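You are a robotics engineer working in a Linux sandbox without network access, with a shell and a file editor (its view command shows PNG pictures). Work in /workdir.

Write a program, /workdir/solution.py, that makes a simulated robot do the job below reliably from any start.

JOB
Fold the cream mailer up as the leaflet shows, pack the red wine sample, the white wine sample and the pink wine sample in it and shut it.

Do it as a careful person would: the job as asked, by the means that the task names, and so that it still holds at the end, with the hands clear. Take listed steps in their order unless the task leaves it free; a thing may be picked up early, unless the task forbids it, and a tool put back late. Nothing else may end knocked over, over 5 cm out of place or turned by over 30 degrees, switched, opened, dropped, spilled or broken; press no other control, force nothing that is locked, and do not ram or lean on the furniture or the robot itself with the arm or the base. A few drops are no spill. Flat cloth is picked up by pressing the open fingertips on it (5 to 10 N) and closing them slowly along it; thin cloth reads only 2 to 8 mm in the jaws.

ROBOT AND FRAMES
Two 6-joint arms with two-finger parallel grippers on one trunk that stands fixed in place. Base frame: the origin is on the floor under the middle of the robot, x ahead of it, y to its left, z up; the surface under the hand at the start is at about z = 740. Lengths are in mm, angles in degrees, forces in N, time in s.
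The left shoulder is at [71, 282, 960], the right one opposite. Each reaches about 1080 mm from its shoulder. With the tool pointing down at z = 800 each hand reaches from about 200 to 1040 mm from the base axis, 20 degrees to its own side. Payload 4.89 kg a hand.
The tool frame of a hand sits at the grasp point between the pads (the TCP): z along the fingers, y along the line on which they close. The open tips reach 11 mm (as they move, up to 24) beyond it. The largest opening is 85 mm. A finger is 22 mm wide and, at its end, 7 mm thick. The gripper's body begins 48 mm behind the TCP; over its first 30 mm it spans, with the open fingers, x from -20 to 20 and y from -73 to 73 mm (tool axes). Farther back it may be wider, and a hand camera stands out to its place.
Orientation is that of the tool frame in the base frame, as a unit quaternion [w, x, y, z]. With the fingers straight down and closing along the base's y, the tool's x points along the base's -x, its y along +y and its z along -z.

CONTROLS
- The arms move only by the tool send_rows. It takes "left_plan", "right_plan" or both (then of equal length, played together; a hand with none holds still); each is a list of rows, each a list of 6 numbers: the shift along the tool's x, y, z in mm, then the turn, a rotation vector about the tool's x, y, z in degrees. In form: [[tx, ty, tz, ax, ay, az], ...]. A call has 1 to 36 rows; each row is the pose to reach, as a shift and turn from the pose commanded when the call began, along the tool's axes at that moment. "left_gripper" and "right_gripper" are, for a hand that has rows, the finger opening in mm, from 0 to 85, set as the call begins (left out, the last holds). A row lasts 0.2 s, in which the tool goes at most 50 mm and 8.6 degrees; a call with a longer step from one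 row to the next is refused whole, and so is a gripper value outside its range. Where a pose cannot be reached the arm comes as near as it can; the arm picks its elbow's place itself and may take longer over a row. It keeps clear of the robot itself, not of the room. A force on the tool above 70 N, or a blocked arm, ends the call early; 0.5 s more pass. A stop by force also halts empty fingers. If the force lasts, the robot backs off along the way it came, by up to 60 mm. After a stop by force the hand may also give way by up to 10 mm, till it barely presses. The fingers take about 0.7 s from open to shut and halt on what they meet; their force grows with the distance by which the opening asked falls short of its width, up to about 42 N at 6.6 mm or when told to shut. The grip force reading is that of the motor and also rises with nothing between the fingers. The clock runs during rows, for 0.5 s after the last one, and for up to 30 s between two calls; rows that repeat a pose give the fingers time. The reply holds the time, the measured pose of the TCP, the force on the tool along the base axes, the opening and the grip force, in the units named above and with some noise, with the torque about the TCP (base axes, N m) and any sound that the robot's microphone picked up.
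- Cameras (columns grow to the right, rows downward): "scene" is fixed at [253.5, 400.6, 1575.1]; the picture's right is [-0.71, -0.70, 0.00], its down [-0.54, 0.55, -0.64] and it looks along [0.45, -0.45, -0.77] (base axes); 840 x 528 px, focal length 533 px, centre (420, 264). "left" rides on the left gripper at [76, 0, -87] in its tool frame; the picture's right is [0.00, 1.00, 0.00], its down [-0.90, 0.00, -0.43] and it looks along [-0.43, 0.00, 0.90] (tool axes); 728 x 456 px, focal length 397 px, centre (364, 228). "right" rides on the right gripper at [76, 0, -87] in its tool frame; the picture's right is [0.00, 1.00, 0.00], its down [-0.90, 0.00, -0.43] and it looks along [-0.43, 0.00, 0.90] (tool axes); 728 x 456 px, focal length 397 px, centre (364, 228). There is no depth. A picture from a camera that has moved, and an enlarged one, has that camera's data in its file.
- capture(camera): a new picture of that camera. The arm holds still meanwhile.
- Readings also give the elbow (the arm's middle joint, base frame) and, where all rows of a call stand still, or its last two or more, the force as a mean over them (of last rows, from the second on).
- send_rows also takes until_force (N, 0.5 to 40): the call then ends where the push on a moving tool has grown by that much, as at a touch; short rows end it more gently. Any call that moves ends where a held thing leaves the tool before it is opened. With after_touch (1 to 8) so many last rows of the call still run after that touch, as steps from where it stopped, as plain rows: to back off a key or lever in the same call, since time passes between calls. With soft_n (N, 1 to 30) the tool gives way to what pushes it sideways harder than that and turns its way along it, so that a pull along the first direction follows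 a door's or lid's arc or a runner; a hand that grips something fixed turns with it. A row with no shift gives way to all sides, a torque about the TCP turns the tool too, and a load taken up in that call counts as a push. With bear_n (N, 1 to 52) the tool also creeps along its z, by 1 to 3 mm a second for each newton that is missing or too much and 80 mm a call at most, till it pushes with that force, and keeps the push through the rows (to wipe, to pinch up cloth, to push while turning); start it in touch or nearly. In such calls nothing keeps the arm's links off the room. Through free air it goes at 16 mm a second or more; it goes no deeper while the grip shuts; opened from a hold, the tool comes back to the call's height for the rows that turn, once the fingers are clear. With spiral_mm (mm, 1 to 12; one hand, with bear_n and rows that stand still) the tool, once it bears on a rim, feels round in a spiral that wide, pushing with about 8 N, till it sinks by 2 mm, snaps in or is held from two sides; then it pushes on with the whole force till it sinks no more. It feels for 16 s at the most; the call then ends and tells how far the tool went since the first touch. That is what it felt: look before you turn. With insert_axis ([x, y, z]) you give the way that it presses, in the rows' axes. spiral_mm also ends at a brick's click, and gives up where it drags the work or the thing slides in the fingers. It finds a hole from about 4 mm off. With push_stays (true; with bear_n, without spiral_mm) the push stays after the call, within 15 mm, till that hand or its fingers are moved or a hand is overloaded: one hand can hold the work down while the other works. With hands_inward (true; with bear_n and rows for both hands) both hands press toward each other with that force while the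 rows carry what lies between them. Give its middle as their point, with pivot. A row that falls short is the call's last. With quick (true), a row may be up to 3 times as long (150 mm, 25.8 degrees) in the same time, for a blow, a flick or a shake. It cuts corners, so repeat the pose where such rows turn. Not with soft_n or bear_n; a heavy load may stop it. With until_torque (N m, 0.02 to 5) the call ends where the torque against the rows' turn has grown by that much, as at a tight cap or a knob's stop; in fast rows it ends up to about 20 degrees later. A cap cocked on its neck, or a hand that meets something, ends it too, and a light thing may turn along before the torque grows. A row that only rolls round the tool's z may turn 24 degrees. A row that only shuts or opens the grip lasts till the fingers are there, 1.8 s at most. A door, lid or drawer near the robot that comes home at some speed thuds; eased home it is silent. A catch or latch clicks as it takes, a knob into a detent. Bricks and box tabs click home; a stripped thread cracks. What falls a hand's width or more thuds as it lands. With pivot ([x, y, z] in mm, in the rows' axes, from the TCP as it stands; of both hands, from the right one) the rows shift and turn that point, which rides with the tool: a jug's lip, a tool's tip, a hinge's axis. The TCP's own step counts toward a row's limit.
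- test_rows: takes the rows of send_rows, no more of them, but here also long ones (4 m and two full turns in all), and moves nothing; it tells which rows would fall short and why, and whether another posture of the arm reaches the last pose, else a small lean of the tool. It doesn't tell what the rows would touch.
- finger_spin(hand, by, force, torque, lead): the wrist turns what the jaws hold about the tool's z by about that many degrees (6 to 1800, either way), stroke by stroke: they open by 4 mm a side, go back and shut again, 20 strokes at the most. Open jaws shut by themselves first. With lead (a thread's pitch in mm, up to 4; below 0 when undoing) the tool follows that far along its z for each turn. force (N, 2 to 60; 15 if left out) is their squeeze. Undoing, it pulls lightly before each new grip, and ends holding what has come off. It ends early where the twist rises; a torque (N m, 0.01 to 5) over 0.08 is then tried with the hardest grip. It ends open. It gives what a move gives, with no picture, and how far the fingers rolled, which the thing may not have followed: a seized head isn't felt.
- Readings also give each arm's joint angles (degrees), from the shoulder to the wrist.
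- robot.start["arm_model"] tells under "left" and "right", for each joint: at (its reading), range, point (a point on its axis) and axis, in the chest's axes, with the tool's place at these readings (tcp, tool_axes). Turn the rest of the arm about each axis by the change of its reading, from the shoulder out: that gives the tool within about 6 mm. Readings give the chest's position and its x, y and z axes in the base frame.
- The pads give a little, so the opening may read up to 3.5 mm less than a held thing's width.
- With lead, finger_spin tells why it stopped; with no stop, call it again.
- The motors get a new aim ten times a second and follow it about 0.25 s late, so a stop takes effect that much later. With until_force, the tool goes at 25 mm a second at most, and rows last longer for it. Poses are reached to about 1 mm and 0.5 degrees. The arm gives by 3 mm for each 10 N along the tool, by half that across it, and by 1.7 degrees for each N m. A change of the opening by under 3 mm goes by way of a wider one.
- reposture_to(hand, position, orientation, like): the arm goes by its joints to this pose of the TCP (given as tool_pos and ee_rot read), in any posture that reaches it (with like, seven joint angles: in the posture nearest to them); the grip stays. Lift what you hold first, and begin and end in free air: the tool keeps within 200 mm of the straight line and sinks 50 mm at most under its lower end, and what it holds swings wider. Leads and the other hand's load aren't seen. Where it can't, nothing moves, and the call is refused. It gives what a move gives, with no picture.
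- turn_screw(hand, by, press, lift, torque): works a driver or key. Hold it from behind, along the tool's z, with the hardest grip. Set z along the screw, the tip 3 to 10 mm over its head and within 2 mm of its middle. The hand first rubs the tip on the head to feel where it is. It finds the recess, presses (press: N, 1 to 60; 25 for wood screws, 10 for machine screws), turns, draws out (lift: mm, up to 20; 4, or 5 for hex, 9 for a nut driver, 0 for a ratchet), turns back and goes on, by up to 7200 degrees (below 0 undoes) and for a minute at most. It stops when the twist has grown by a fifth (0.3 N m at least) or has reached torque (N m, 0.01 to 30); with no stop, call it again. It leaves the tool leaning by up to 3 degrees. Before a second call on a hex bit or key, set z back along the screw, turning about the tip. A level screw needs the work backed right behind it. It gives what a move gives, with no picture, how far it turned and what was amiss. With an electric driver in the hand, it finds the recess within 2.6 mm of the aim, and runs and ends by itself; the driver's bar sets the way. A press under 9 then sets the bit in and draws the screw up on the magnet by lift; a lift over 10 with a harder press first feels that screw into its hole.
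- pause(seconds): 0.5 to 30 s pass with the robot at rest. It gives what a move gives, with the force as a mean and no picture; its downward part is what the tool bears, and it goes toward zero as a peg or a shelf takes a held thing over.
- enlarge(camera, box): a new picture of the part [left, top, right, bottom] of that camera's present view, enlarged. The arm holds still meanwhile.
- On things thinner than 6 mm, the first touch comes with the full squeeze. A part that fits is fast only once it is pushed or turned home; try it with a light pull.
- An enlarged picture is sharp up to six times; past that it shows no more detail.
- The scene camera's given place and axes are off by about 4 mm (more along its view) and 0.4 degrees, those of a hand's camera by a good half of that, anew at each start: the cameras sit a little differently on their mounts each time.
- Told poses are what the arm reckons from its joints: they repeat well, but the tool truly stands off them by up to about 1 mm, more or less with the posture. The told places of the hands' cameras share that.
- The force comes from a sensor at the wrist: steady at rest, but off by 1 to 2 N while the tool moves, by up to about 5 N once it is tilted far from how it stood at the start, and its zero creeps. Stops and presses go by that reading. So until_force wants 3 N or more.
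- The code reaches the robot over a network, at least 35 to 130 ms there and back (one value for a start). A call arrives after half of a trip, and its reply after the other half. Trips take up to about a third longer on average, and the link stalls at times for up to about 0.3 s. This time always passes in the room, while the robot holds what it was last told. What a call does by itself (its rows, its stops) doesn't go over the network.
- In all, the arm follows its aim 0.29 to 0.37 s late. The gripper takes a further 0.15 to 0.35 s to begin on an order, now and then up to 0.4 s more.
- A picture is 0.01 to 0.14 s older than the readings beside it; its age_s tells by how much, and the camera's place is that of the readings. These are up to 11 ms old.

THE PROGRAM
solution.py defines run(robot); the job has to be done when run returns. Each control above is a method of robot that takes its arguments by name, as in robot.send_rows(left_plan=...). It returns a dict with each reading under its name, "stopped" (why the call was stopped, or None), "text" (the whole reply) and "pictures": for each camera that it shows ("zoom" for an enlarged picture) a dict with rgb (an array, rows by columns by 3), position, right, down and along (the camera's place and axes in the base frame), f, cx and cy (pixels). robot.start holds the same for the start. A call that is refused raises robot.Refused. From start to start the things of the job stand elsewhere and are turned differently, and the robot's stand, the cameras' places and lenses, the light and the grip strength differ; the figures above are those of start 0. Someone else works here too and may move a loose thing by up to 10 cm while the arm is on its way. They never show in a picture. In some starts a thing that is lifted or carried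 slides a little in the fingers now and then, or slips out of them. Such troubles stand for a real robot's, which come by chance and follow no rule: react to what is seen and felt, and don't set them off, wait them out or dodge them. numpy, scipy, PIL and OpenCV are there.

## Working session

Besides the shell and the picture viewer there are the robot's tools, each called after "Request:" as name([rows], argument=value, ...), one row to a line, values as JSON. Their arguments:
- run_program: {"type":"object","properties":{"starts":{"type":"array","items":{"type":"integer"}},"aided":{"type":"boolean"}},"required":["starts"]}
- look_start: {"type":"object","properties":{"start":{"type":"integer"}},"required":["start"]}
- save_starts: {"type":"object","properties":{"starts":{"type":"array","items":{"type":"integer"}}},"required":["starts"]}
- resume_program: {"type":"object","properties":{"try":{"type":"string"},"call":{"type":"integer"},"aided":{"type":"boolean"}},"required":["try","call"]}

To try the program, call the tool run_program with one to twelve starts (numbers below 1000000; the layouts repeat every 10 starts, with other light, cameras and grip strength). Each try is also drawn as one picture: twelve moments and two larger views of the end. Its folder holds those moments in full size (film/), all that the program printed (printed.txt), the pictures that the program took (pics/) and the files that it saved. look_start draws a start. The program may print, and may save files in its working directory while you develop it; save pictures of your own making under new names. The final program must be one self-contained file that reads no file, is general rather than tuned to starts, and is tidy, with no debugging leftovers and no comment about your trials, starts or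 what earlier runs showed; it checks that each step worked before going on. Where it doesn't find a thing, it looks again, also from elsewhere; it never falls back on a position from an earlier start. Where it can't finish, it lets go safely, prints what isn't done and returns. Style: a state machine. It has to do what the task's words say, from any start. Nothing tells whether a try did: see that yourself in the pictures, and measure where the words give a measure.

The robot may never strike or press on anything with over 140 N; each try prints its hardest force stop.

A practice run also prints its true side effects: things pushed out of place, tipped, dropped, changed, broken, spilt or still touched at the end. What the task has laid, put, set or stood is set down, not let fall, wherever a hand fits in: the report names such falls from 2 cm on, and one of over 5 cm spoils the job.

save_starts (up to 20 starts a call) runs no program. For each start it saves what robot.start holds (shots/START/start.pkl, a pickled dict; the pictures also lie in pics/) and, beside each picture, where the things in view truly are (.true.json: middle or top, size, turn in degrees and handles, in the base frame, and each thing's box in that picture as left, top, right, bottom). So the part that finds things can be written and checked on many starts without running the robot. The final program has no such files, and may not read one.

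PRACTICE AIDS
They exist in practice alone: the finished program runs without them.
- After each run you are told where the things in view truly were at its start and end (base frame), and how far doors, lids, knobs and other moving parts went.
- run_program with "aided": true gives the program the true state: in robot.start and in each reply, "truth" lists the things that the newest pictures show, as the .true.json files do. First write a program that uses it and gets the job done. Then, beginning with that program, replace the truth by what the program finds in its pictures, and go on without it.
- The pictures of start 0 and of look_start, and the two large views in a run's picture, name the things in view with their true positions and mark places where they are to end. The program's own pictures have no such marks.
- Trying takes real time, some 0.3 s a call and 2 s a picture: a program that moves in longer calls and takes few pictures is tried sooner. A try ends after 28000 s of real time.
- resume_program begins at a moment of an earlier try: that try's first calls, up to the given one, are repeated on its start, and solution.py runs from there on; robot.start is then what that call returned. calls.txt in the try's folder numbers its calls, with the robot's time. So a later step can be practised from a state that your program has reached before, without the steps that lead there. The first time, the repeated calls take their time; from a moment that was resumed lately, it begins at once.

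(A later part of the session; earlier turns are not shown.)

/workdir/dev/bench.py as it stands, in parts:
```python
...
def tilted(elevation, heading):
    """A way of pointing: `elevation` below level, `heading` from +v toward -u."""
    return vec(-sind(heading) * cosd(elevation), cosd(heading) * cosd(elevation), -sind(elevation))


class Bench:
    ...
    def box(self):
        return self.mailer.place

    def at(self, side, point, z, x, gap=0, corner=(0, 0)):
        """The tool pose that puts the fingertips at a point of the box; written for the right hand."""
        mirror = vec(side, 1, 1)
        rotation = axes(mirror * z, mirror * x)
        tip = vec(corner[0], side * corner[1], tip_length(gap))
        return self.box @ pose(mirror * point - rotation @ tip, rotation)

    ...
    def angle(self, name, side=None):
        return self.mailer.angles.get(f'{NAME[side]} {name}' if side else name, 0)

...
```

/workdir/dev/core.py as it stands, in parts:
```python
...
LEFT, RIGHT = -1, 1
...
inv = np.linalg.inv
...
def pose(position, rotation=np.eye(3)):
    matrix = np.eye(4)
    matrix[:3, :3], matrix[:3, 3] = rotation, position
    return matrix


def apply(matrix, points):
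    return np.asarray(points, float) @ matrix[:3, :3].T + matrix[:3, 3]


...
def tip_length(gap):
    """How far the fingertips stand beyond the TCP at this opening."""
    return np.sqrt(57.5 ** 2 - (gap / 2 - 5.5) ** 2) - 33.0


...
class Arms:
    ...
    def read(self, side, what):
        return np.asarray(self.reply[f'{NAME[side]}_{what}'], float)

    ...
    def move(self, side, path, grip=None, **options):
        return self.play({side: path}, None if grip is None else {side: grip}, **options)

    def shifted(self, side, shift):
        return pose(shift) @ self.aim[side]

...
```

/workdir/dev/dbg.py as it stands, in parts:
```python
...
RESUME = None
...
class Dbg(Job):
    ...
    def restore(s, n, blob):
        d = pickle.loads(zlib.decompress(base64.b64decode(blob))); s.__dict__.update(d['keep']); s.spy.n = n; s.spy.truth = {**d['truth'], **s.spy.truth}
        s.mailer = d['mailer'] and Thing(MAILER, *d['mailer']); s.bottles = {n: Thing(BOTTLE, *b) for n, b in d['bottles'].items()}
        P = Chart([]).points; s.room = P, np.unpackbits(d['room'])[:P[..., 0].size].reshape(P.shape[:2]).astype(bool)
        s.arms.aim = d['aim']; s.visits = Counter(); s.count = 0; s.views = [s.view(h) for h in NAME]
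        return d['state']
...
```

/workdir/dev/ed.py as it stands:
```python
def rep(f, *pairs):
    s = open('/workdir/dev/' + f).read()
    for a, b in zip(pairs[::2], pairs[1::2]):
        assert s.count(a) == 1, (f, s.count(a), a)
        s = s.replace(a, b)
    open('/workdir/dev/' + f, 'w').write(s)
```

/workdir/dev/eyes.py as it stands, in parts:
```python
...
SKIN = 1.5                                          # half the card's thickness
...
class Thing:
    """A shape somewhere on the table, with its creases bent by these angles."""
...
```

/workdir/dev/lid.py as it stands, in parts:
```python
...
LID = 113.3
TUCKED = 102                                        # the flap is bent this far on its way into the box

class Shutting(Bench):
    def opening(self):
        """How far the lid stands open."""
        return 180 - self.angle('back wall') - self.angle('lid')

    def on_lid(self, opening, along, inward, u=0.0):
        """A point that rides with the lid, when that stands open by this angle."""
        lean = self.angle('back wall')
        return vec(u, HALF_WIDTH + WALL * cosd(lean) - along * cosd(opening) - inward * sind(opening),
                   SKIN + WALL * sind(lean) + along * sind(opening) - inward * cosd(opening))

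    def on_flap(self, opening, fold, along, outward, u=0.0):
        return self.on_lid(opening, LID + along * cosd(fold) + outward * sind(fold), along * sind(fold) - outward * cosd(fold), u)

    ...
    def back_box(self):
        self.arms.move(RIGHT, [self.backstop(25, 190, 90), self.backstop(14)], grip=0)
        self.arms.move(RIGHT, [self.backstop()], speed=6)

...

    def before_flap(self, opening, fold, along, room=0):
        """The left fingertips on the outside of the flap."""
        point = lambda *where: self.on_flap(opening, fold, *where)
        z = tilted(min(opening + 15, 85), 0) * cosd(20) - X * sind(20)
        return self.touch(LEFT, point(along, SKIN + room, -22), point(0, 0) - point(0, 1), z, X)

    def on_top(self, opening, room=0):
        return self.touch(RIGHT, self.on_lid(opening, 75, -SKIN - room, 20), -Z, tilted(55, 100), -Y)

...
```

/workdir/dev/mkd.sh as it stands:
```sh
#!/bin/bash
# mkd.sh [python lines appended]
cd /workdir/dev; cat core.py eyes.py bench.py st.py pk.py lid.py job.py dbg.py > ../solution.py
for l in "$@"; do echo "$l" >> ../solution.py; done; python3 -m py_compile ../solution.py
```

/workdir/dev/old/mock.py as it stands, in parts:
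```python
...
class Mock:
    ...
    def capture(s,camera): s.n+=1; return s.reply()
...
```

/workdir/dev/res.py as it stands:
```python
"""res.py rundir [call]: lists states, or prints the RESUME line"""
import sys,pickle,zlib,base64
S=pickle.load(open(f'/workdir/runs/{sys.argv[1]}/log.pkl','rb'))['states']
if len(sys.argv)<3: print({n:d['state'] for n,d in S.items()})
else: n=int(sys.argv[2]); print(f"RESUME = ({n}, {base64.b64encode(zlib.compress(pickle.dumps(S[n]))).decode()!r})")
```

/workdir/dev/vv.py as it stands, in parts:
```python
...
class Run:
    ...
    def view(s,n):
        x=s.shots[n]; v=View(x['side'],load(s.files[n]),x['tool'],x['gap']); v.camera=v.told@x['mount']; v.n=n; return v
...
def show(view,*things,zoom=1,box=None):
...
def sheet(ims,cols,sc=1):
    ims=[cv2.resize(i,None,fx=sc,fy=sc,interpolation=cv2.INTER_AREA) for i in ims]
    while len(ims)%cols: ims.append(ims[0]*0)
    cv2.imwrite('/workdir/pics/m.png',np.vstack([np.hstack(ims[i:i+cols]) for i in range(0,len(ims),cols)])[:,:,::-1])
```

Request:
resume_program(try="030_start9", call=227, aided=true)

```text
start 9: the program ran to its end; ended at 838 s after 250 calls; force stops 0; side effects: none; picture: runs/033_start9/film.png
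truly, at the start (base frame, mm): cream mailer middle [836.0, 54.0, 741.0], turned 55.0 degrees; red wine sample middle [878.0, 386.0, 748.0], turned 83.0 degrees; cream mailer inside top [832.0, 56.0, 743.0], turned 55.0 degrees; white wine sample middle [773.0, 548.0, 748.0], turned 139.0 degrees; pink wine sample middle [780.0, -266.0, 748.0], turned 85.0 degrees; cream mailer tuck flap middle [617.0, 206.0, 741.0], turned to -0.0 degrees (shut 90.0, open 0.0); cream mailer right lid wing middle [753.0, 253.0, 741.0], turned to 0.0 degrees (shut 90.0, open 0.0); cream mailer lid middle [687.0, 157.0, 741.0], turned to -0.0 degrees (shut 90.0, open 0.0); cream mailer right back ear middle [834.0, 209.0, 741.0], turned to 0.0 degrees (shut 90.0, open 0.0); cream mailer back wall middle [761.0, 106.0, 741.0], turned to -0.0 degrees (shut 90.0, open 0.0); cream mailer left lid wing middle [621.0, 62.0, 741.0], turned to 0.0 degrees (shut 90.0, open 0.0); cream mailer left inner wall middle [718.0, -116.0, 741.0], turned to 0.0 degrees (shut 90.0, open 0.0); cream mailer left back ear middle [690.0, 2.0, 741.0], turned to 0.0 degrees (shut 90.0, open 0.0); cream mailer left wall top middle [738.0, -87.0, 741.0], turned to 0.0 degrees (shut 90.0, open 0.0); cream mailer left outer wall middle [758.0, -58.0, 741.0], turned to -0.0 degrees (shut 90.0, open 0.0); cream mailer right outer wall middle [913.0, 166.0, 741.0], turned to -0.0 degrees (shut 90.0, open 0.0)
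truly, at the end (base frame, mm): cream mailer middle [844.0, -13.0, 741.0], turned -99.0 degrees; red wine sample middle [824.0, -79.0, 751.0], turned 81.0 degrees; white wine sample middle [846.0, 56.0, 751.0], turned 79.0 degrees; pink wine sample middle [835.0, -14.0, 751.0], turned 78.0 degrees; cream mailer right lid wing middle [827.0, -104.0, 818.0], turned to 88.3 degrees (shut 90.0, open 0.0); cream mailer tuck flap middle [782.0, -3.0, 860.0], turned to 53.4 degrees (shut 90.0, open 0.0); cream mailer right wall top middle [828.0, -112.0, 807.0], turned to 86.9 degrees (shut 90.0, open 0.0); cream mailer left lid wing middle [857.0, 79.0, 818.0], turned to 88.3 degrees (shut 90.0, open 0.0); cream mailer left wall top middle [860.0, 86.0, 807.0], turned to 86.3 degrees (shut 90.0, open 0.0); cream mailer right outer wall middle [827.0, -115.0, 774.0], turned to 89.6 degrees (shut 90.0, open 0.0); cream mailer lid middle [855.0, -15.0, 838.0], turned to 56.8 degrees (shut 90.0, open 0.0); cream mailer left outer wall middle [860.0, 89.0, 774.0], turned to 89.6 degrees (shut 90.0, open 0.0); cream mailer front wall middle [787.0, -4.0, 774.0], turned to 91.1 degrees (shut 90.0, open 0.0); cream mailer back wall middle [902.0, -22.0, 774.0], turned to 89.5 degrees (shut 90.0, open 0.0)
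truly, parts that move: cream mailer tuck flap turns from 90 (shut) to 0 (open) degrees: -0 at the start, -0 to 95.4 on the way, 53.4 at the end; cream mailer right lid wing turns from 90 (shut) to 0 (open) degrees: 0 at the start, 0 to 166.5 on the way, 88.3 at the end; cream mailer lid turns from 90 (shut) to 0 (open) degrees: -0 at the start, -3.9 to 91.7 on the way, 56.8 at the end; cream mailer right back ear turns from 90 (shut) to 0 (open) degrees: 0 at the start, 0 to 89.5 on the way, 89.5 at the end; cream mailer back wall turns from 90 (shut) to 0 (open) degrees: -0 at the start, -0 to 89.6 on the way, 89.5 at the end; cream mailer left lid wing turns from 90 (shut) to 0 (open) degrees: 0 at the start, 0 to 168.4 on the way, 88.3 at the end; cream mailer left inner wall turns from 90 (shut) to 0 (open) degrees: 0 at the start, 0 to 92.3 on the way, 92.3 at the end; cream mailer left back ear turns from 90 (shut) to 0 (open) degrees: 0 at the start, 0 to 89.5 on the way, 89.5 at the end
begin box [696.   9. 741.] -90.0 [('red', array([-378.7,  183.3,    8. ]), 173), ('white', array([-540.3,   77.7,    8. ]), 229), ('pink', array([378.7,  90.3,   8. ]), 180)]
laid box [696.   9. 741.] -90.0 [('red', array([68.1,  4.6, 11. ]), 179), ('white', array([-540.4,   74.7,    8. ]), 229), ('pink', array([378.5,  89.7,   8. ]), 180)]
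dragged in box [698.  10. 741.] -90.0 [('red', array([64.5,  3.5, 11. ]), 181), ('white', array([-539.7,   74.5,    8. ]), 229), ('pink', array([379.2,  86.6,   8. ]), 180)]
#375 t=663 !! SETBACK the lid does not stay shut []
shut_lid: the lid does not stay shut
#395 t=698 !! SETBACK the lid does not stay shut []
shut_lid: the lid does not stay shut
#415 t=733 !! SETBACK the lid does not stay shut []
shut_lid: the lid does not stay shut
#435 t=768 !! SETBACK the lid does not stay shut []
shut_lid: the lid does not stay shut
#455 t=802 !! SETBACK the lid does not stay shut []
shut_lid: the lid does not stay shut
#475 t=838 !! SETBACK the lid does not stay shut []
shut_lid: the lid does not stay shut
Not done: shut lid, and the steps after it.
```

```bash
cd /workdir/dev; grep -v "^#[0-9]* t=" ../runs/033_start9/trace.txt | cut -c1-260 | sed -e 's/ l[fb]e=[^ ]*//g; s/ r[fb]e=[^ ]*//g; s/ [lr]\(iw\|ow\|wt\)=[^ ]*//g' | head -60; grep " nudge \| drag " ../runs/033_start9/trace.txt | cut -c1-110| head -16
```

```text
#231 observe s430 0.6s box [693.2   8. ] -90.2 err [-2.8 -1. ] -0.2 bw=81/84 fw=87/86 lid=3/-2 lw=0/0 rw=4/1 tf=3/-0
#232 == fetch_bottle (15 s real)
#259 observe s357 0.6s box [694.8   8.1] -90.4 err [-1.2 -0.9] -0.4 bw=81/84 fw=86/85 lid=3/-2 lw=0/0 rw=4/1 tf=3/-0
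#259 == fetch_bottle (90 s real)
#270 observe s359 0.6s box [696.7   8.5] -90.2 err [-1.3 -1.5] -0.2 bw=81/84 fw=86/85 lid=3/-2 lw=0/0 rw=4/1 tf=3/-0
#271 == stow_bottle (123 s real)
#271   seen [('red', array([64.,  2.]), 180)]
#271   truth [('red', array([64.5,  3.5, 11. ]), 181)]
#271 == fetch_bottle (124 s real)
#298 observe s355 1.0s box [696.8   8.3] -90.2 err [-1.2 -1.7] -0.2 bw=81/84 fw=86/85 lid=3/-2 lw=0/0 rw=4/1 tf=3/-0
#298 == fetch_bottle (206 s real)
#298 == stow_bottle (207 s real)
#298   seen [('white', array([-68.,   1.]), 180), ('red', array([66.,  2.]), -176)]
#298   truth [('red', array([64.3,  3.4, 11. ]), 181), ('white', array([-67.7,   2.9,  11. ]), 181)]
#298 == fetch_bottle (208 s real)
#321 observe s358 0.6s box [696.9   8.3] -90.2 err [-1.1 -1.7] -0.2 bw=81/84 fw=86/85 lid=3/-2 lw=0/0 rw=4/1 tf=3/-0
#321 == fetch_bottle (279 s real)
#321 == stow_bottle (280 s real)
#321   seen [('pink', array([0., 6.]), 180), ('white', array([-68.,   2.]), 180), ('red', array([64.,  2.]), 180)]
#321   truth [('red', array([64.3,  3.3, 11. ]), 181), ('white', array([-67.7,   2.9,  11. ]), 181), ('pink', array([-0.8,  7.1, 11. ]), 180)]
#321 == fold_wings (281 s real)
#333 observe s375 1.2s box [697.6   8.1] -90.2 err [-0.4 -1.9] -0.2 bw=82/84 fw=85/85 lid=3/-1 lw=87/87 rw=4/1 tf=3/1
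#345 observe s386 1.0s box [698.7   9.4] -90.8 err [-0.3 -1.6] -0.8 bw=83/84 fw=85/85 lid=3/0 lw=87/87 rw=87/86 tf=3/0
#345 == fold_tuck_flap (381 s real)
#358 observe s385 1.2s box [700.1   9.2] -91.2 err [ 0.1 -1.8] -0.2 bw=84/84 fw=85/85 lid=3/1 lw=87/87 rw=87/86 tf=48/47
#358 == shut_lid (431 s real)
#375 observe s357 1.4s box [718.8   8.7] -89.5 err [-2.2 -1.3] -0.5 bw=84/85 fw=85/85 lid=55/54 lw=87/88 rw=87/88 tf=44/42
#375 !! SETBACK the lid does not stay shut []
#378 observe s364 0.9s box [720.    8.6] -89.5 err [-1.  -1.4] -0.5 bw=84/85 fw=85/85 lid=55/54 lw=87/88 rw=87/88 tf=43/42
#378 == shut_lid (507 s real)
#395 observe s355 1.9s box [745.2   4.8] -92.3 err [-1.8 -2.2] -0.3 bw=84/85 fw=86/91 lid=56/56 lw=87/88 rw=87/88 tf=45/42
#395 !! SETBACK the lid does not stay shut []
#398 observe s383 0.6s box [745.3   4.8] -92.2 err [-1.7 -2.2] -0.2 bw=84/85 fw=89/91 lid=57/56 lw=87/88 rw=87/88 tf=42/42
#398 == shut_lid (582 s real)
#415 observe s350 1.3s box [771.    0.2] -94.7 err [-1.  -1.8] 0.3 bw=84/85 fw=89/91 lid=58/56 lw=87/88 rw=87/88 tf=43/42
#415 !! SETBACK the lid does not stay shut []
#418 observe s376 0.8s box [771.6   0.2] -94.8 err [-0.4 -1.8] 0.2 bw=84/85 fw=91/91 lid=58/56 lw=87/88 rw=87/88 tf=42/42
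#418 == shut_lid (658 s real)
#435 observe s344 1.1s box [799.2  -5.2] -97.2 err [-0.8 -1.2] -0.2 bw=86/87 fw=89/91 lid=58/57 lw=87/88 rw=87/88 tf=42/42
#435 !! SETBACK the lid does not stay shut []
#438 observe s337 0.8s box [799.   -5.1] -97.2 err [-1.  -1.1] -0.2 bw=85/87 fw=88/91 lid=58/57 lw=87/88 rw=87/88 tf=43/42
#438 == shut_lid (736 s real)
#455 observe s358 1.4s box [824.  -10.9] -99.3 err [-1.  -0.9] -0.3 bw=87/88 fw=87/91 lid=58/57 lw=87/88 rw=87/88 tf=41/42
#455 !! SETBACK the lid does not stay shut []
#458 observe s355 0.6s box [824.2 -11. ] -99.3 err [-0.8 -1. ] -0.3 bw=87/88 fw=86/91 lid=58/57 lw=87/88 rw=87/88 tf=42/42
#458 == shut_lid (830 s real)
#475 observe s343 1.0s box [842.9 -14.3] -99.3 err [-1.1 -1.3] -0.3 bw=89/90 fw=83/91 lid=58/57 lw=87/88 rw=87/88 tf=53/53
#475 !! SETBACK the lid does not stay shut []
#252 t=444 nudge | l*[-16.5  13.5  29.9] F[-0.2 -0.1 -0.5] g0.0 | r[187.3 -35.9 310.3] F[0.6 0.1 0. ] g0.0 
#253 t=446 nudge | l*[-16.3  13.7   7.4] F[-0.8  0.1 -0.5] g0.0 | r[187.4 -36.  310.4] F[ 0.7  0.2 -0.2] g0.0 
#254 t=448 nudge | l*[32.3 13.5  7.4] F[-1.1 -0.4 -0.5] g0.0 | r[187.4 -36.  310.3] F[ 0.5 -0.1 -0.3] g0.0 
#255 t=451 nudge | l*[23.2 13.4 38.9] F[-1.2 -0.6 -0.6] g0.0 | r[187.4 -36.  310.4] F[0.4 0.  0. ] g0.0 
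#263 t=462 drag | l*[68.5 14.1 44.7] F[ 0.3 -0.6  0.7] g0.0 | r[189.  -31.5 310.5] F[ 0.3  0.1 -0.5] g0.0 
#264 t=464 drag | l*[68.4 14.1 20.9] F[ 0.2 -0.7  0.5] g0.0 | r[189.  -31.4 310.5] F[ 0.1  0.2 -0.3] g0.0 ["st
#265 t=468 drag | l*[ 8.4 13.7 20.5] F[ 0.2 -0.5 -0.2] g0.0 | r[189.  -31.4 310.5] F[ 0.6  0.3 -0.3] g0.0 
#266 t=469 drag | l*[  8.   13.3 109.9] F[-0.5 -0.2 -0.6] g0.0 | r[189.  -31.4 310.5] F[ 0.4  0.7 -0.5] g0.0 
#291 t=504 nudge | l*[16.1 12.6 30.1] F[-1.2 -0.1 -0.8] g0.0 | r[190.8 -31.3 309.8] F[ 0.4 -0.2 -0.6] g0.0 
#292 t=505 nudge | l*[16.  12.8  8.4] F[-1. -0.  0.] g0.0 | r[190.6 -31.3 309.8] F[ 0.3  0.2 -0.4] g0.0 
#293 t=507 nudge | l*[-32.4  12.3   8.5] F[-0.6  0.3 -0.1] g0.0 | r[190.6 -31.3 309.8] F[0.2 0.8 0.2] g0.0 
#294 t=509 nudge | l*[-22.8  12.5  40.8] F[-0.8 -0.1 -0.5] g0.0 | r[190.6 -31.3 309.8] F[ 0.2  0.2 -0.6] g0.0 
```

View /workdir/runs/033_start9/film.png

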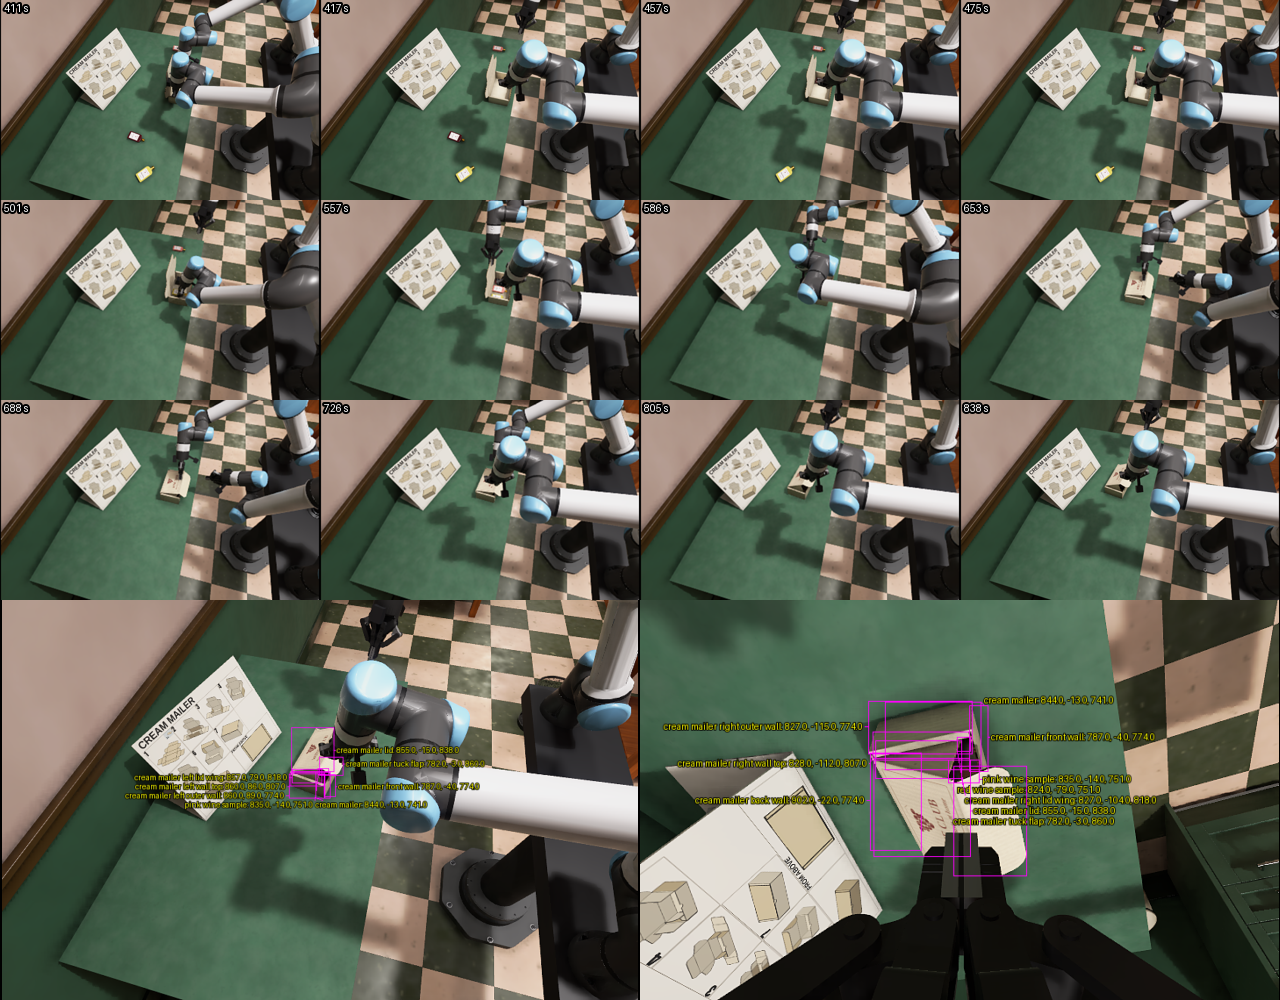

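```bash
cd /workdir/dev; awk -F'[# ]' '$2>=358 && $2<=375' ../runs/033_start9/trace.txt | cut -c1-170; ls ../runs/033_start9/pics | grep -E "^0?(13[0-9]|14[0-9]|36|37)" | grep png | head -20; cat vv.py
```

```text
#358 observe s385 1.2s box [700.1   9.2] -91.2 err [ 0.1 -1.8] -0.2 bw=84/84 fw=85/85 lbe=90/90 lfe=90/90 lid=3/1 liw=92/92 low=90/90 lw=87/87 lwt=88/87 rbe=90/90 rfe=90/
#358 == shut_lid (431 s real)
#359 t=631 tuck_flap_in | l*[ 27.5  96.4 267.8] F[ 0.1 -0.3  0.1] g0.0 | r[189.3 -27.5 310.2] F[ 0.3 -0.3 -0.4] g0.0 
#361 t=635 back_box | l[ 27.3  96.3 268.1] F[0.2 0.2 0.1] g0.0 | r*[20.5 89.1 45.6] F[ 1.5  1.7 -0.3] g0.0 
#362 t=636 back_box | l[ 27.6  96.3 268.1] F[0.2 0.3 0. ] g0.0 | r*[20.7 76.  45.5] F[ 1.1  1.9 -0.4] g0.0 
#363 t=638 tuck_flap_in | l*[ 28.1  56.6 228. ] F[0.2 0.4 0.2] g0.0 | r[20.7 76.1 45.6] F[ 0.8  1.8 -0.5] g0.0 
#364 t=642 tuck_flap_in | l*[ 32.   -2.7 167.7] F[-0.6 -0.2  4.8] g0.0 | r[20.7 76.  45.6] F[ 0.5  1.7 -0.4] g0.0 
#365 t=647 tuck_flap_in | l*[ 31.7 -55.7  76.8] F[-1.4 -2.1  1.3] g0.0 | r[20.8 76.3 45.7] F[ 0.2  3.1 -0.9] g0.0 
#366 t=649 tuck_flap_in | l[ 31.8 -54.7  76.5] F[-0.4 -0.6  0.5] g0.0 | r*[ 13.5   4.  124.9] F[ 0.6  0.8 -0.4] g0.0 
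#367 t=651 tuck_flap_in | l[ 31.6 -54.   76.1] F[-1.6  0.1 -0.9] g0.0 | r*[13.2 -7.8 97.7] F[0.6 2.3 1.5] g0.0 
#368 t=653 tuck_flap_in | l*[  31.  -153.3  136.4] F[-1.4  0.4 -1.2] g0.0 | r[13.2 -7.8 97.7] F[0.6 1.1 0.8] g0.0 
#369 t=656 flap_is_inside | l*[-190.4  -34.5  310.3] F[ 0.  -0.2  0. ] g0.0 | r[13.  -7.8 97.8] F[0.1 0.3 0.5] g0.0 
#371 t=659 press_lid | l[-190.3  -34.7  310.2] F[-0.1 -0.2  0.1] g0.0 | r*[ 13.7 -12.1  75. ] F[-0.5  1.8  8.7] g0.0 
#372 t=660 press_lid | l[-190.3  -34.5  310.1] F[-0.4  0.4  0.1] g0.0 | r*[ 13.4 -13.1 170.8] F[ 0.2  0.7 -1. ] g0.0 
#373 t=663 observe | l*[-190.3  -34.5  310.1] F[-0.1  0.6 -0.1] g0.0 | r*[189.7 -26.2 309.6] F[-0.3 -0.1 -0.1] g0.0 
#375 observe s357 1.4s box [718.8   8.7] -89.5 err [-2.2 -1.3] -0.5 bw=84/85 fw=85/85 lbe=90/90 lfe=90/90 lid=55/54 liw=92/92 low=86/90 lw=87/88 lwt=88/87 rbe=90/90 rfe=9
#375 !! SETBACK the lid does not stay shut []
360_left.png
368_left.png
369_right.png
371_left.png
"""offline access to logged views"""
import sys,pickle,glob,time; sys.path.insert(0,'/workdir/dev')
for f in('core','eyes','bench','st','pk','job'): exec(open(f'/workdir/dev/{f}.py').read())
from rect import load
np.set_printoptions(precision=1,suppress=True,linewidth=220)
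def short(n):
    if n in ('cream mailer', 'floor'): return 'base'
    n = n.replace('cream mailer ', '').replace('lid wing', 'wing')
    return 'lid' if n == 'lid' else n.split()[0] if n.endswith('sample') else ''.join(w[0] for w in n.split())
LONG={short(n):n for n in MAILER.creases}
class Run:
    def __init__(s,name):
        s.dir=glob.glob(f'/workdir/runs/{name}*')[0]; s.d=pickle.load(open(s.dir+'/log.pkl','rb')); s.shots={x['n']:x for x in s.d['shots']}; s.log=s.d['log']; s.edge=s.d['edge']; s.name=name
        F=sorted(f for f in glob.glob(s.dir+'/pics/*.png') if 'scene' not in f); F=F[len(F)-len(s.shots):]; s.files=dict(zip(sorted(s.shots),F))
    def view(s,n):
        x=s.shots[n]; v=View(x['side'],load(s.files[n]),x['tool'],x['gap']); v.camera=v.told@x['mount']; v.n=n; return v
    def place(s,t): return pose((*t['centre'][:2],TABLE),turn(Z,t['yaw']))
    def mailer(s,n):
        T=s.shots[n]['truth']; return Thing(MAILER,s.place(T['base']),{LONG[k]:t['now'] for k,t in T.items() if k in LONG and 'now' in t})
    def bottle(s,n,w):
        t=s.shots[n]['truth'][w]; return Thing(BOTTLE,pose((0,0,t['centre'][2]-748.4))@s.place(t))
def show(view,*things,zoom=1,box=None):
    im=np.uint8(np.clip(view.rgb,0,255)); im=cv2.resize(im,None,fx=zoom,fy=zoom,interpolation=cv2.INTER_CUBIC)
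    for thing in things:
        t=Trace(view,thing); f,o=t.edges(6)
        for p,s,ol,ff,oo in zip(t.pixels,t.seen,t.outline,f,o):
            if s: cv2.circle(im,tuple(np.round((p+.5)*zoom-.5).astype(int).tolist()),2 if ol else 1,(0,0,255) if ff and abs(oo)<2.5 else (255,0,0) if ol else (255,0,255),-1)
    if box: im=im[int(box[1]*zoom):int(box[3]*zoom),int(box[0]*zoom):int(box[2]*zoom)].copy()
    cv2.putText(im,str(getattr(view,'n','')),(4,16),0,.55,(255,255,0),2)
    return im
def sheet(ims,cols,sc=1):
    ims=[cv2.resize(i,None,fx=sc,fy=sc,interpolation=cv2.INTER_AREA) for i in ims]
    while len(ims)%cols: ims.append(ims[0]*0)
    cv2.imwrite('/workdir/pics/m.png',np.vstack([np.hstack(ims[i:i+cols]) for i in range(0,len(ims),cols)])[:,:,::-1])
```

```bash
cd /workdir/dev; ls ../runs/028_start3; cat ../runs/028_start3/printed.txt | cut -c1-220 | tail -45
```

```text
calls.txt
film
film.png
log.pkl
pics
printed.txt
solution.py
#2 LOOK  bw=83 lbe=90 lfe=90 lid=-0 liw=99 llw=86 low=90 lwt=80 rlw=85 rwt=80 tf=0 ([730.0, 64.0, 742.0], -90.0, 0)
#3 t=361.7 (10) | l[-20.4  81.9 198.8] F[-0.3  0.4  1.9] g2.8 | r[21.9 89.7 44. ] F[-0.9  1.1  1.9] g0.0 
#4 t=363.1 (14) | l[-20.4  81.9 198.9] F[-1.2  0.2  1. ] g2.8 | r[22.4 76.7 44.2] F[-0.9  1.3  1.5] g0.0 
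#5 t=368.1 (28) | l[-20.1  44.4 178.3] F[ 0.4 -1.7  0.7] g3.1 | r[22.3 77.2 44.1] F[-1.3  1.9  1.2] g0.0 
#7 LOOK flap bent bw=84 lid=8 llw=86 lwt=80 rbe=90 rfe=90 riw=99 rlw=85 row=90 rwt=80 tf=93 ([731.0, 64.0, 741.0], -90.0, 0)
#8 t=370.7 (38) | l[-20.2  64.4 194.3] F[ 0.1 -0.3  4. ] g3.1 | r[22.3 76.9 44.3] F[-1.   0.9  1.5] g0.0 
#9 t=373.5 (43) | l[-20.7  63.5 195.2] F[-1.5 -0.8 -0.2] g34.7 | r[22.3 77.  44.2] F[-1.2  1.3  1.6] g0.0 
#10 t=374.7 (44) | l[-58.   13.6 247.6] F[-1.3 -0.4 -0.1] g34.7 | r[22.1 76.9 44.1] F[-0.5  0.4  1.8] g0.0 
#12 LOOK flap bw=84 fw=83 lid=0 llw=86 rbe=90 rfe=90 riw=99 rlw=85 row=90 rwt=80 tf=48 ([730.0, 64.0, 741.0], -90.0, 0)
#13 t=377.1 (49) | l[ 28.2  65.3 227.9] F[-0.9  0.2  0.5] g0.0 | r[22.1 76.9 44.1] F[-0.9  0.8  0.7] g0.0 
#14 t=380.6 (56) | l[ 31.4   3.8 170.4] F[-2.6 -0.4  5.6] g0.0 | r[22.4 77.  44.2] F[-0.8  0.9  1.7] g0.0 
#16 LOOK flap in bw=84 fw=83 lid=19 llw=86 rbe=90 rfe=90 riw=99 rlw=85 row=90 rwt=80 tf=95 ([730.0, 63.0, 741.0], -90.0, 0)
#17 t=383.4 (65) | l[ 31.5 -28.  143.8] F[-1.  -0.9  4.3] g0.0 | r[22.4 76.9 44.2] F[-0.6  0.7  1.5] g0.0 
#19 LOOK lid 60 bw=84 fw=83 lid=39 llw=87 rbe=90 rfe=90 riw=99 rlw=87 row=90 rwt=80 tf=95 ([730.0, 63.0, 741.0], -90.0, 0)
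#20 t=386.3 (74) | l[ 31.1 -52.2  98.7] F[-1.4 -2.8  2.5] g0.0 | r[22.4 77.2 44.1] F[-0.9  0.8  1.1] g0.0 
#22 LOOK lid 36 bw=84 fw=83 lid=63 llw=88 rbe=90 rfe=90 riw=99 rlw=88 row=90 rwt=80 tf=93 ([731.0, 63.0, 741.0], -90.0, 0)
#23 t=388.7 (82) | l[ 31.2 -55.5  76.6] F[-1.7 -3.   1.6] g0.0 | r[22.3 77.3 44.2] F[-0.9  2.4  1.1] g0.0 
#25 LOOK lid 25 bw=84 fw=83 lfe=90 lid=74 llw=88 rbe=90 rfe=90 riw=99 rlw=88 row=90 rwt=80 tf=92 ([732.0, 64.0, 741.0], -90.0, 0)
#26 t=391.1 (90) | l[ 31.2 -54.9  76.2] F[-1.  -1.1 -0.3] g0.0 | r[ 14.6   4.8 124. ] F[-1.2  0.4  0.8] g0.0 
#27 t=393.1 (94) | l[ 31.2 -54.5  75.8] F[-1.2 -0.9 -0.6] g0.0 | r[14.7 -7.3 97.1] F[-1.8  2.5  3.7] g0.0 
#29 LOOK held bw=84 fw=83 lid=79 llw=89 lwt=80 rbe=90 riw=99 rlw=89 row=90 rwt=80 tf=90 ([738.0, 63.0, 741.0], -90.0, 0)
#30 t=395.1 (100) | l[ 31.4 -87.8  90.3] F[-0.9 -0.7 -0.7] g0.0 | r[14.7 -7.5 96.9] F[-1.2  0.9  4.7] g0.0 
#32 LOOK let go bw=84 fw=83 lid=79 llw=89 rbe=90 rfe=90 riw=99 rlw=89 row=90 rwt=80 tf=90 ([737.0, 63.0, 741.0], -90.0, 0)
#33 t=398.3 (109) | l[ 31.5 -87.7  90.1] F[-1.6 -0.7 -0.7] g0.0 | r[ 14.9 -12.4  66.7] F[-1.   0.5  4. ] g0.0 
#36 LOOK pressed bw=84 fw=83 lbe=90 lfe=90 lid=99 liw=99 llw=89 low=90 lwt=80 rbe=90 rfe=90 riw=99 rlw=89 row=90 rwt=80 tf=80 ([737.0, 63.0, 741.0], -90.0, 0)
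#37 t=400.5 (116) | l[ 31.5 -87.7  90.1] F[-1.1 -0.6 -0.3] g0.0 | r[ 14.4 -12.6 165.8] F[-1.2  0.4  0.9] g0.0 
#40 LOOK shut bw=84 fw=83 lbe=90 lfe=90 lid=99 liw=99 llw=89 low=90 lwt=80 rbe=90 rfe=90 riw=99 rlw=89 row=90 rwt=80 tf=80 ([737.0, 63.0, 741.0], -90.0, 0)
#43 LOOK shut bw=84 fw=83 lfe=90 lid=99 liw=99 llw=89 low=90 lwt=80 rbe=90 rfe=90 riw=99 rlw=89 row=90 rwt=80 tf=80 ([737.0, 63.0, 741.0], -90.0, 0)
```

```bash
cd /workdir/dev; sed -i "s/'st','pk','job'/'st','pk','lid','job'/" vv.py; python3 - <<'E'
from vv import *
R=Run('033'); 
for n in sorted(R.shots):
    if 356<n<400:
        T=R.shots[n]['truth']; print(n,R.shots[n]['who'],T['base']['centre'],*[f"{k}={T[k]['now']}" for k in('bw','fw','lid','tf','lw','rw')])
sheet([show(R.view(n)) for n in (370,374,375,390)],2,0.9)
E
```

```text
357 observe [700.0, 11.0, 741.0] bw=84.2 fw=85.3 lid=1.3 tf=47.4 lw=87.2 rw=85.9
358 observe [700.0, 11.0, 741.0] bw=84.2 fw=85.3 lid=1.3 tf=47.4 lw=87.2 rw=85.9
360 confirm [700.0, 11.0, 741.0] bw=84.2 fw=85.3 lid=1.3 tf=47.4 lw=87.2 rw=85.9
370 flap_is_inside [721.0, 10.0, 741.0] bw=85.0 fw=85.1 lid=79.4 tf=55.0 lw=88.7 rw=88.7
374 observe [721.0, 10.0, 741.0] bw=85.2 fw=85.1 lid=53.8 tf=42.2 lw=88.1 rw=88.1
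375 observe [721.0, 10.0, 741.0] bw=85.2 fw=85.1 lid=53.8 tf=42.2 lw=88.1 rw=88.1
377 observe [721.0, 10.0, 741.0] bw=85.2 fw=85.1 lid=53.8 tf=42.2 lw=88.1 rw=88.1
378 observe [721.0, 10.0, 741.0] bw=85.2 fw=85.1 lid=53.8 tf=42.2 lw=88.1 rw=88.1
380 confirm [721.0, 10.0, 741.0] bw=85.2 fw=85.1 lid=53.8 tf=42.2 lw=88.1 rw=88.1
390 flap_is_inside [747.0, 7.0, 741.0] bw=85.0 fw=91.2 lid=80.1 tf=53.5 lw=88.7 rw=88.7
394 observe [747.0, 7.0, 741.0] bw=85.3 fw=91.1 lid=55.6 tf=42.2 lw=88.2 rw=88.2
395 observe [747.0, 7.0, 741.0] bw=85.3 fw=91.1 lid=55.6 tf=42.2 lw=88.2 rw=88.2
397 observe [747.0, 7.0, 741.0] bw=85.3 fw=91.1 lid=55.6 tf=42.2 lw=88.2 rw=88.2
398 observe [747.0, 7.0, 741.0] bw=85.3 fw=91.1 lid=55.6 tf=42.2 lw=88.2 rw=88.2
```

View /workdir/pics/m.png

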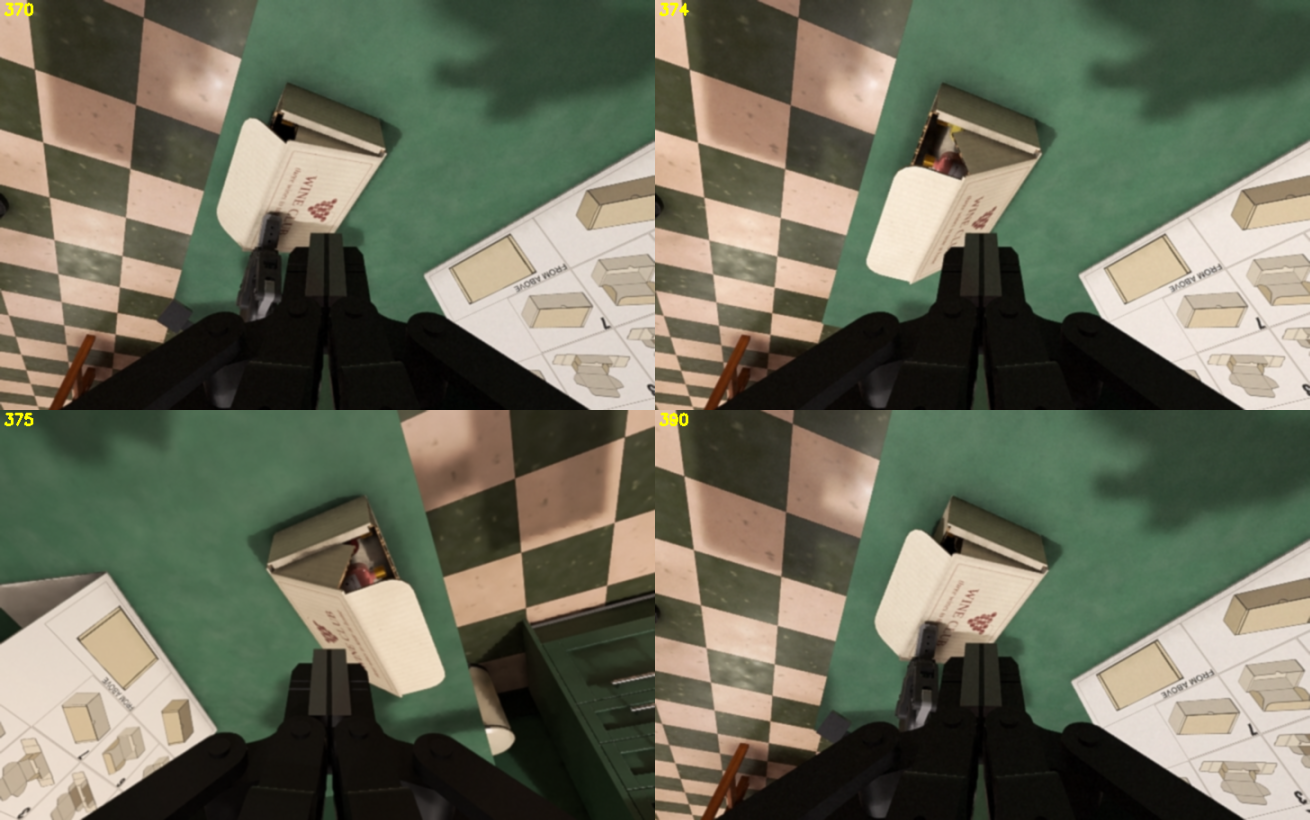

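```bash
cd /workdir/dev; python3 - <<'E'
from ed import rep
s=open('lid.py').read()
a=s.index("    def before_flap"); b=s.index("    def on_top")
s=s[:a]+'''    def astride(self, opening, fold, room=0):
        """The left hand over the lid's corner: one fingertip on the outside of the flap, the other behind the lid."""
        z = tilted(min(opening + 90 - fold / 2, 95), 0)
        return self.at(LEFT, self.on_flap(opening, fold, HOLD, SKIN + room, 0), z, X, STRADDLE, (0, -STRADDLE / 2))

'''+s[b:]
s=s.replace("TUCKED = 102 ","HOLD, STRADDLE = 28, 36\nTUCKED = 115 ")
open('lid.py','w').write(s)
E
cat > x3.py <<'E'
def run(robot):
    job = Dbg(robot); a = job.arms; s = job.spy; job.restore(*RESUME)
    def st(tag):
        s.capture(camera='scene'); T = s.truth; R = job.box[:3, :3].T
        print(tag, apply(inv(job.box), T['base']['centre'])[:2], *[f"{n}={T[n]['now']}" for n in ('bw', 'fw', 'lid', 'tf', 'lw', 'rw')], 'op', round(180 - T['bw']['now'] - T['lid']['now']), R @ a.read(LEFT, 'force'), R @ a.read(RIGHT, 'force'))
    op, fold = job.opening(), job.angle('tuck flap'); f = job.astride
    a.move(LEFT, [pose(50 * Z) @ f(op, fold, 14)], grip=STRADDLE); job.back_box(); a.move(LEFT, [f(op, fold, 14)]); st('begin')
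    a.move(LEFT, [f(op - 17 * k, fold + (102 - fold) * k) for k in np.linspace(0.04, 1, 6)], speed=12, rest=2); st(102)
    for t in (110, 118, 126):
        a.move(LEFT, [f(op - 17, t)], speed=5, rest=2); st(t)
    a.move(LEFT, [f(op - 17, TUCKED)], speed=5)
    for o in (65, 50, 40, 32, 25, 18):
        a.move(LEFT, [f(o, TUCKED)], speed=8, rest=2); st(f'op {o}')
    a.move(LEFT, [f(15, 100)], speed=8, rest=2); st('eased')
    a.move(LEFT, [a.shifted(LEFT, 80 * Z)], speed=8, rest=2); st('let go')
E
./mkd.sh "$(python3 res.py 033_start9 358)" "$(cat x3.py)"; python3 - <<'E'
import sys; sys.path.insert(0,'/workdir'); import solution as S, numpy as np
class J(S.Job):
    def __init__(s): s.mailer=S.Thing(S.MAILER,np.eye(4),{'back wall':84})
j=J()
for o,f in((96,48),(50,100),(20,115)):
    P=j.astride(o,f); print(o,f,[S.apply(P,(0,y,S.tip_length(36))).round(0) for y in(-18,18)],j.on_flap(o,f,0,0).round(),j.on_flap(o,f,28,1.5).round(),j.on_lid(o,113.3-28,-1.5).round(),P[:3,0].round(1))
E
sed -n '358,359p' ../runs/033_start9/calls.txt; head -3 ../runs/033_start9/calls.txt; wc -l ../runs/033_start9/calls.txt; grep -n "" ../runs/033_start9/calls.txt | sed -n '352,362p'
```

```text
96 48 [array([  0.,  24., 204.]), array([  0.,  60., 201.])] [  0.  77. 179.] [  0.  60. 201.] [  0.  76. 151.] [-1.  0.  0.]
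50 100 [array([  0., -63., 133.]), array([  0., -27., 133.])] [  0.  -8. 153.] [  0. -27. 133.] [  0.  12. 133.] [-1.  0.  0.]
20 115 [array([  0., -69.,  55.]), array([  0., -40.,  77.])] [  0. -41. 105.] [  0. -40.  77.] [  0. -14.  97.] [-1.  0.  0.]
358 626.8 s send_rows
359 626.8 s capture
1 2.1 s send_rows
2 2.2 s capture
3 2.3 s capture
477 ../runs/033_start9/calls.txt
352:352 610.6 s send_rows
353:353 612.0 s send_rows
354:354 616.9 s send_rows
355:355 619.2 s send_rows
356:356 620.9 s send_rows
357:357 623.9 s send_rows
358:358 626.8 s send_rows
359:359 626.8 s capture
360:360 626.9 s capture
361:361 631.1 s send_rows
362:362 631.2 s capture
```

```bash
cd /workdir/dev; sed -i 's/(0, -STRADDLE \/ 2))/(0, STRADDLE \/ 2))/' lid.py; ./mkd.sh "$(python3 res.py 033_start9 358)" "$(cat x3.py)"
```

```text
(no output)
```

Request:
resume_program(try="033_start9", call=360, aided=true)

```text
start 9: the program ran to its end; ended at 660 s after 33 calls; force stops 0; side effects: club box back is still touched; club box flap is still touched; picture: runs/034_start9/film.png
truly, at the start (base frame, mm): cream mailer middle [836.0, 54.0, 741.0], turned 55.0 degrees; red wine sample middle [878.0, 386.0, 748.0], turned 83.0 degrees; cream mailer inside top [832.0, 56.0, 743.0], turned 55.0 degrees; white wine sample middle [773.0, 548.0, 748.0], turned 139.0 degrees; pink wine sample middle [780.0, -266.0, 748.0], turned 85.0 degrees; cream mailer tuck flap middle [617.0, 206.0, 741.0], turned to -0.0 degrees (shut 90.0, open 0.0); cream mailer right lid wing middle [753.0, 253.0, 741.0], turned to 0.0 degrees (shut 90.0, open 0.0); cream mailer lid middle [687.0, 157.0, 741.0], turned to -0.0 degrees (shut 90.0, open 0.0); cream mailer right back ear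 middle [834.0, 209.0, 741.0], turned to 0.0 degrees (shut 90.0, open 0.0); cream mailer back wall middle [761.0, 106.0, 741.0], turned to -0.0 degrees (shut 90.0, open 0.0); cream mailer left lid wing middle [621.0, 62.0, 741.0], turned to 0.0 degrees (shut 90.0, open 0.0); cream mailer left inner wall middle [718.0, -116.0, 741.0], turned to 0.0 degrees (shut 90.0, open 0.0); cream mailer left back ear middle [690.0, 2.0, 741.0], turned to 0.0 degrees (shut 90.0, open 0.0); cream mailer left wall top middle [738.0, -87.0, 741.0], turned to 0.0 degrees (shut 90.0, open 0.0); cream mailer left outer wall middle [758.0, -58.0, 741.0], turned to -0.0 degrees (shut 90.0, open 0.0); cream mailer right outer wall middle [913.0, 166.0, 741.0], turned to -0.0 degrees (shut 90.0, open 0.0)
truly, at the end (base frame, mm): cream mailer middle [703.0, 10.0, 741.0], turned -91.0 degrees; red wine sample middle [701.0, -56.0, 751.0], turned 90.0 degrees; cream mailer inside top [707.0, 10.0, 743.0], turned -91.0 degrees; white wine sample middle [703.0, 77.0, 751.0], turned 89.0 degrees; pink wine sample middle [706.0, 9.0, 751.0], turned 89.0 degrees; cream mailer tuck flap middle [665.0, 11.0, 886.0], turned to 63.7 degrees (shut 90.0, open 0.0); cream mailer back wall middle [764.0, 9.0, 774.0], turned to 85.8 degrees (shut 90.0, open 0.0); cream mailer right back ear middle [736.0, -91.0, 774.0], turned to 89.5 degrees (shut 90.0, open 0.0); cream mailer lid middle [729.0, 10.0, 850.0], turned to 44.5 degrees (shut 90.0, open 0.0); cream mailer right lid wing middle [709.0, -83.0, 835.0], turned to 87.7 degrees (shut 90.0, open 0.0); cream mailer right inner wall middle [701.0, -86.0, 775.0], turned to 91.6 degrees (shut 90.0, open 0.0); cream mailer right wall top middle [701.0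, -90.0, 807.0], turned to 87.8 degrees (shut 90.0, open 0.0); cream mailer right outer wall middle [701.0, -93.0, 774.0], turned to 89.5 degrees (shut 90.0, open 0.0); cream mailer right front ear middle [666.0, -89.0, 775.0], turned to 89.5 degrees (shut 90.0, open 0.0); cream mailer left lid wing middle [713.0, 103.0, 834.0], turned to 87.6 degrees (shut 90.0, open 0.0); cream mailer front wall middle [642.0, 11.0, 774.0], turned to 85.0 degrees (shut 90.0, open 0.0)
truly, parts that move: cream mailer tuck flap turns from 90 (shut) to 0 (open) degrees: -0 at the start, -0 to 117.8 on the way, 63.7 at the end; cream mailer right lid wing turns from 90 (shut) to 0 (open) degrees: 0 at the start, 0 to 166.5 on the way, 87.7 at the end; cream mailer lid turns from 90 (shut) to 0 (open) degrees: -0 at the start, -3.9 to 78 on the way, 44.5 at the end; cream mailer right back ear turns from 90 (shut) to 0 (open) degrees: 0 at the start, 0 to 89.5 on the way, 89.5 at the end; cream mailer back wall turns from 90 (shut) to 0 (open) degrees: -0 at the start, -0 to 85.9 on the way, 85.8 at the end; cream mailer left lid wing turns from 90 (shut) to 0 (open) degrees: 0 at the start, 0 to 168.4 on the way, 87.6 at the end; cream mailer left inner wall turns from 90 (shut) to 0 (open) degrees: 0 at the start, 0 to 92.2 on the way, 92.2 at the end; cream mailer left back ear turns from 90 (shut) to 0 (open) degrees: 0 at the start, 0 to 89.5 on the way, 89.5 at the end
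begin [-1.8 -0.2] bw=84.2 fw=85.2 lid=1.3 tf=47.4 lw=87.2 rw=85.9 op 94 [-0.7  0.3  0.7] [ 1.4  1.6 -0.9]
102 [-1.8 -0.2] bw=84.5 fw=85.2 lid=19.5 tf=93.6 lw=87.2 rw=85.9 op 76 [ 1.5 -0.5  5.9] [ 1.2  1.8 -0.7]
110 [-1.8 -0.2] bw=84.5 fw=85.2 lid=19.3 tf=101.1 lw=87.2 rw=85.9 op 76 [ 1.5 -1.1  6.3] [ 1.3  1.9 -0.8]
118 [-1.8 -0.2] bw=84.5 fw=85.2 lid=18.7 tf=109.2 lw=87.2 rw=85.9 op 77 [-0.8 -1.2  6.5] [ 0.8  1.8 -0.4]
126 [-1.8 -0.2] bw=84.5 fw=85.2 lid=18.5 tf=117.8 lw=87.2 rw=85.9 op 77 [ 0.8 -0.8  6.8] [ 0.6  1.7 -0.7]
op 65 [-1.8 -0.2] bw=84.5 fw=85.2 lid=27.2 tf=108.7 lw=87.2 rw=85.9 op 68 [ 0.  -0.1  4.8] [ 0.6  2.  -1.3]
op 50 [-1.8 -0.2] bw=84.9 fw=85.2 lid=41.4 tf=110.4 lw=87.2 rw=87.1 op 54 [-1.6 -0.3  2.9] [ 1.   1.3 -0.5]
op 40 [-0.9  0.9] bw=84.9 fw=85.2 lid=51.5 tf=110.4 lw=88.0 rw=88.0 op 44 [-1.   0.2  1.3] [ 0.9  1.3 -1.2]
op 32 [-1.9  0.8] bw=84.9 fw=85.2 lid=59.3 tf=110.2 lw=88.2 rw=88.2 op 36 [-1.1 -0.9  2.9] [ 0.9  1.4 -1.1]
op 25 [-1.9  1.8] bw=84.9 fw=85.2 lid=66.5 tf=109.3 lw=88.4 rw=88.4 op 29 [-1.3 -0.1  2. ] [ 0.9  1.2 -1.6]
op 18 [-1.9  1.8] bw=84.9 fw=85.2 lid=73.8 tf=108.7 lw=88.6 rw=88.6 op 21 [-2.4 -1.2  2.3] [ 0.6  2.  -0.9]
eased [-0.9  0.9] bw=85.9 fw=85.2 lid=78.0 tf=99.9 lw=88.7 rw=88.7 op 16 [-1.5  1.4  0.9] [ 0.8  1.5 -0.5]
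let go [-0.9  2.9] bw=85.8 fw=85.0 lid=44.5 tf=63.7 lw=87.6 rw=87.7 op 50 [-1.9  0.5 -1.2] [ 0.9  2.2 -0.8]
```

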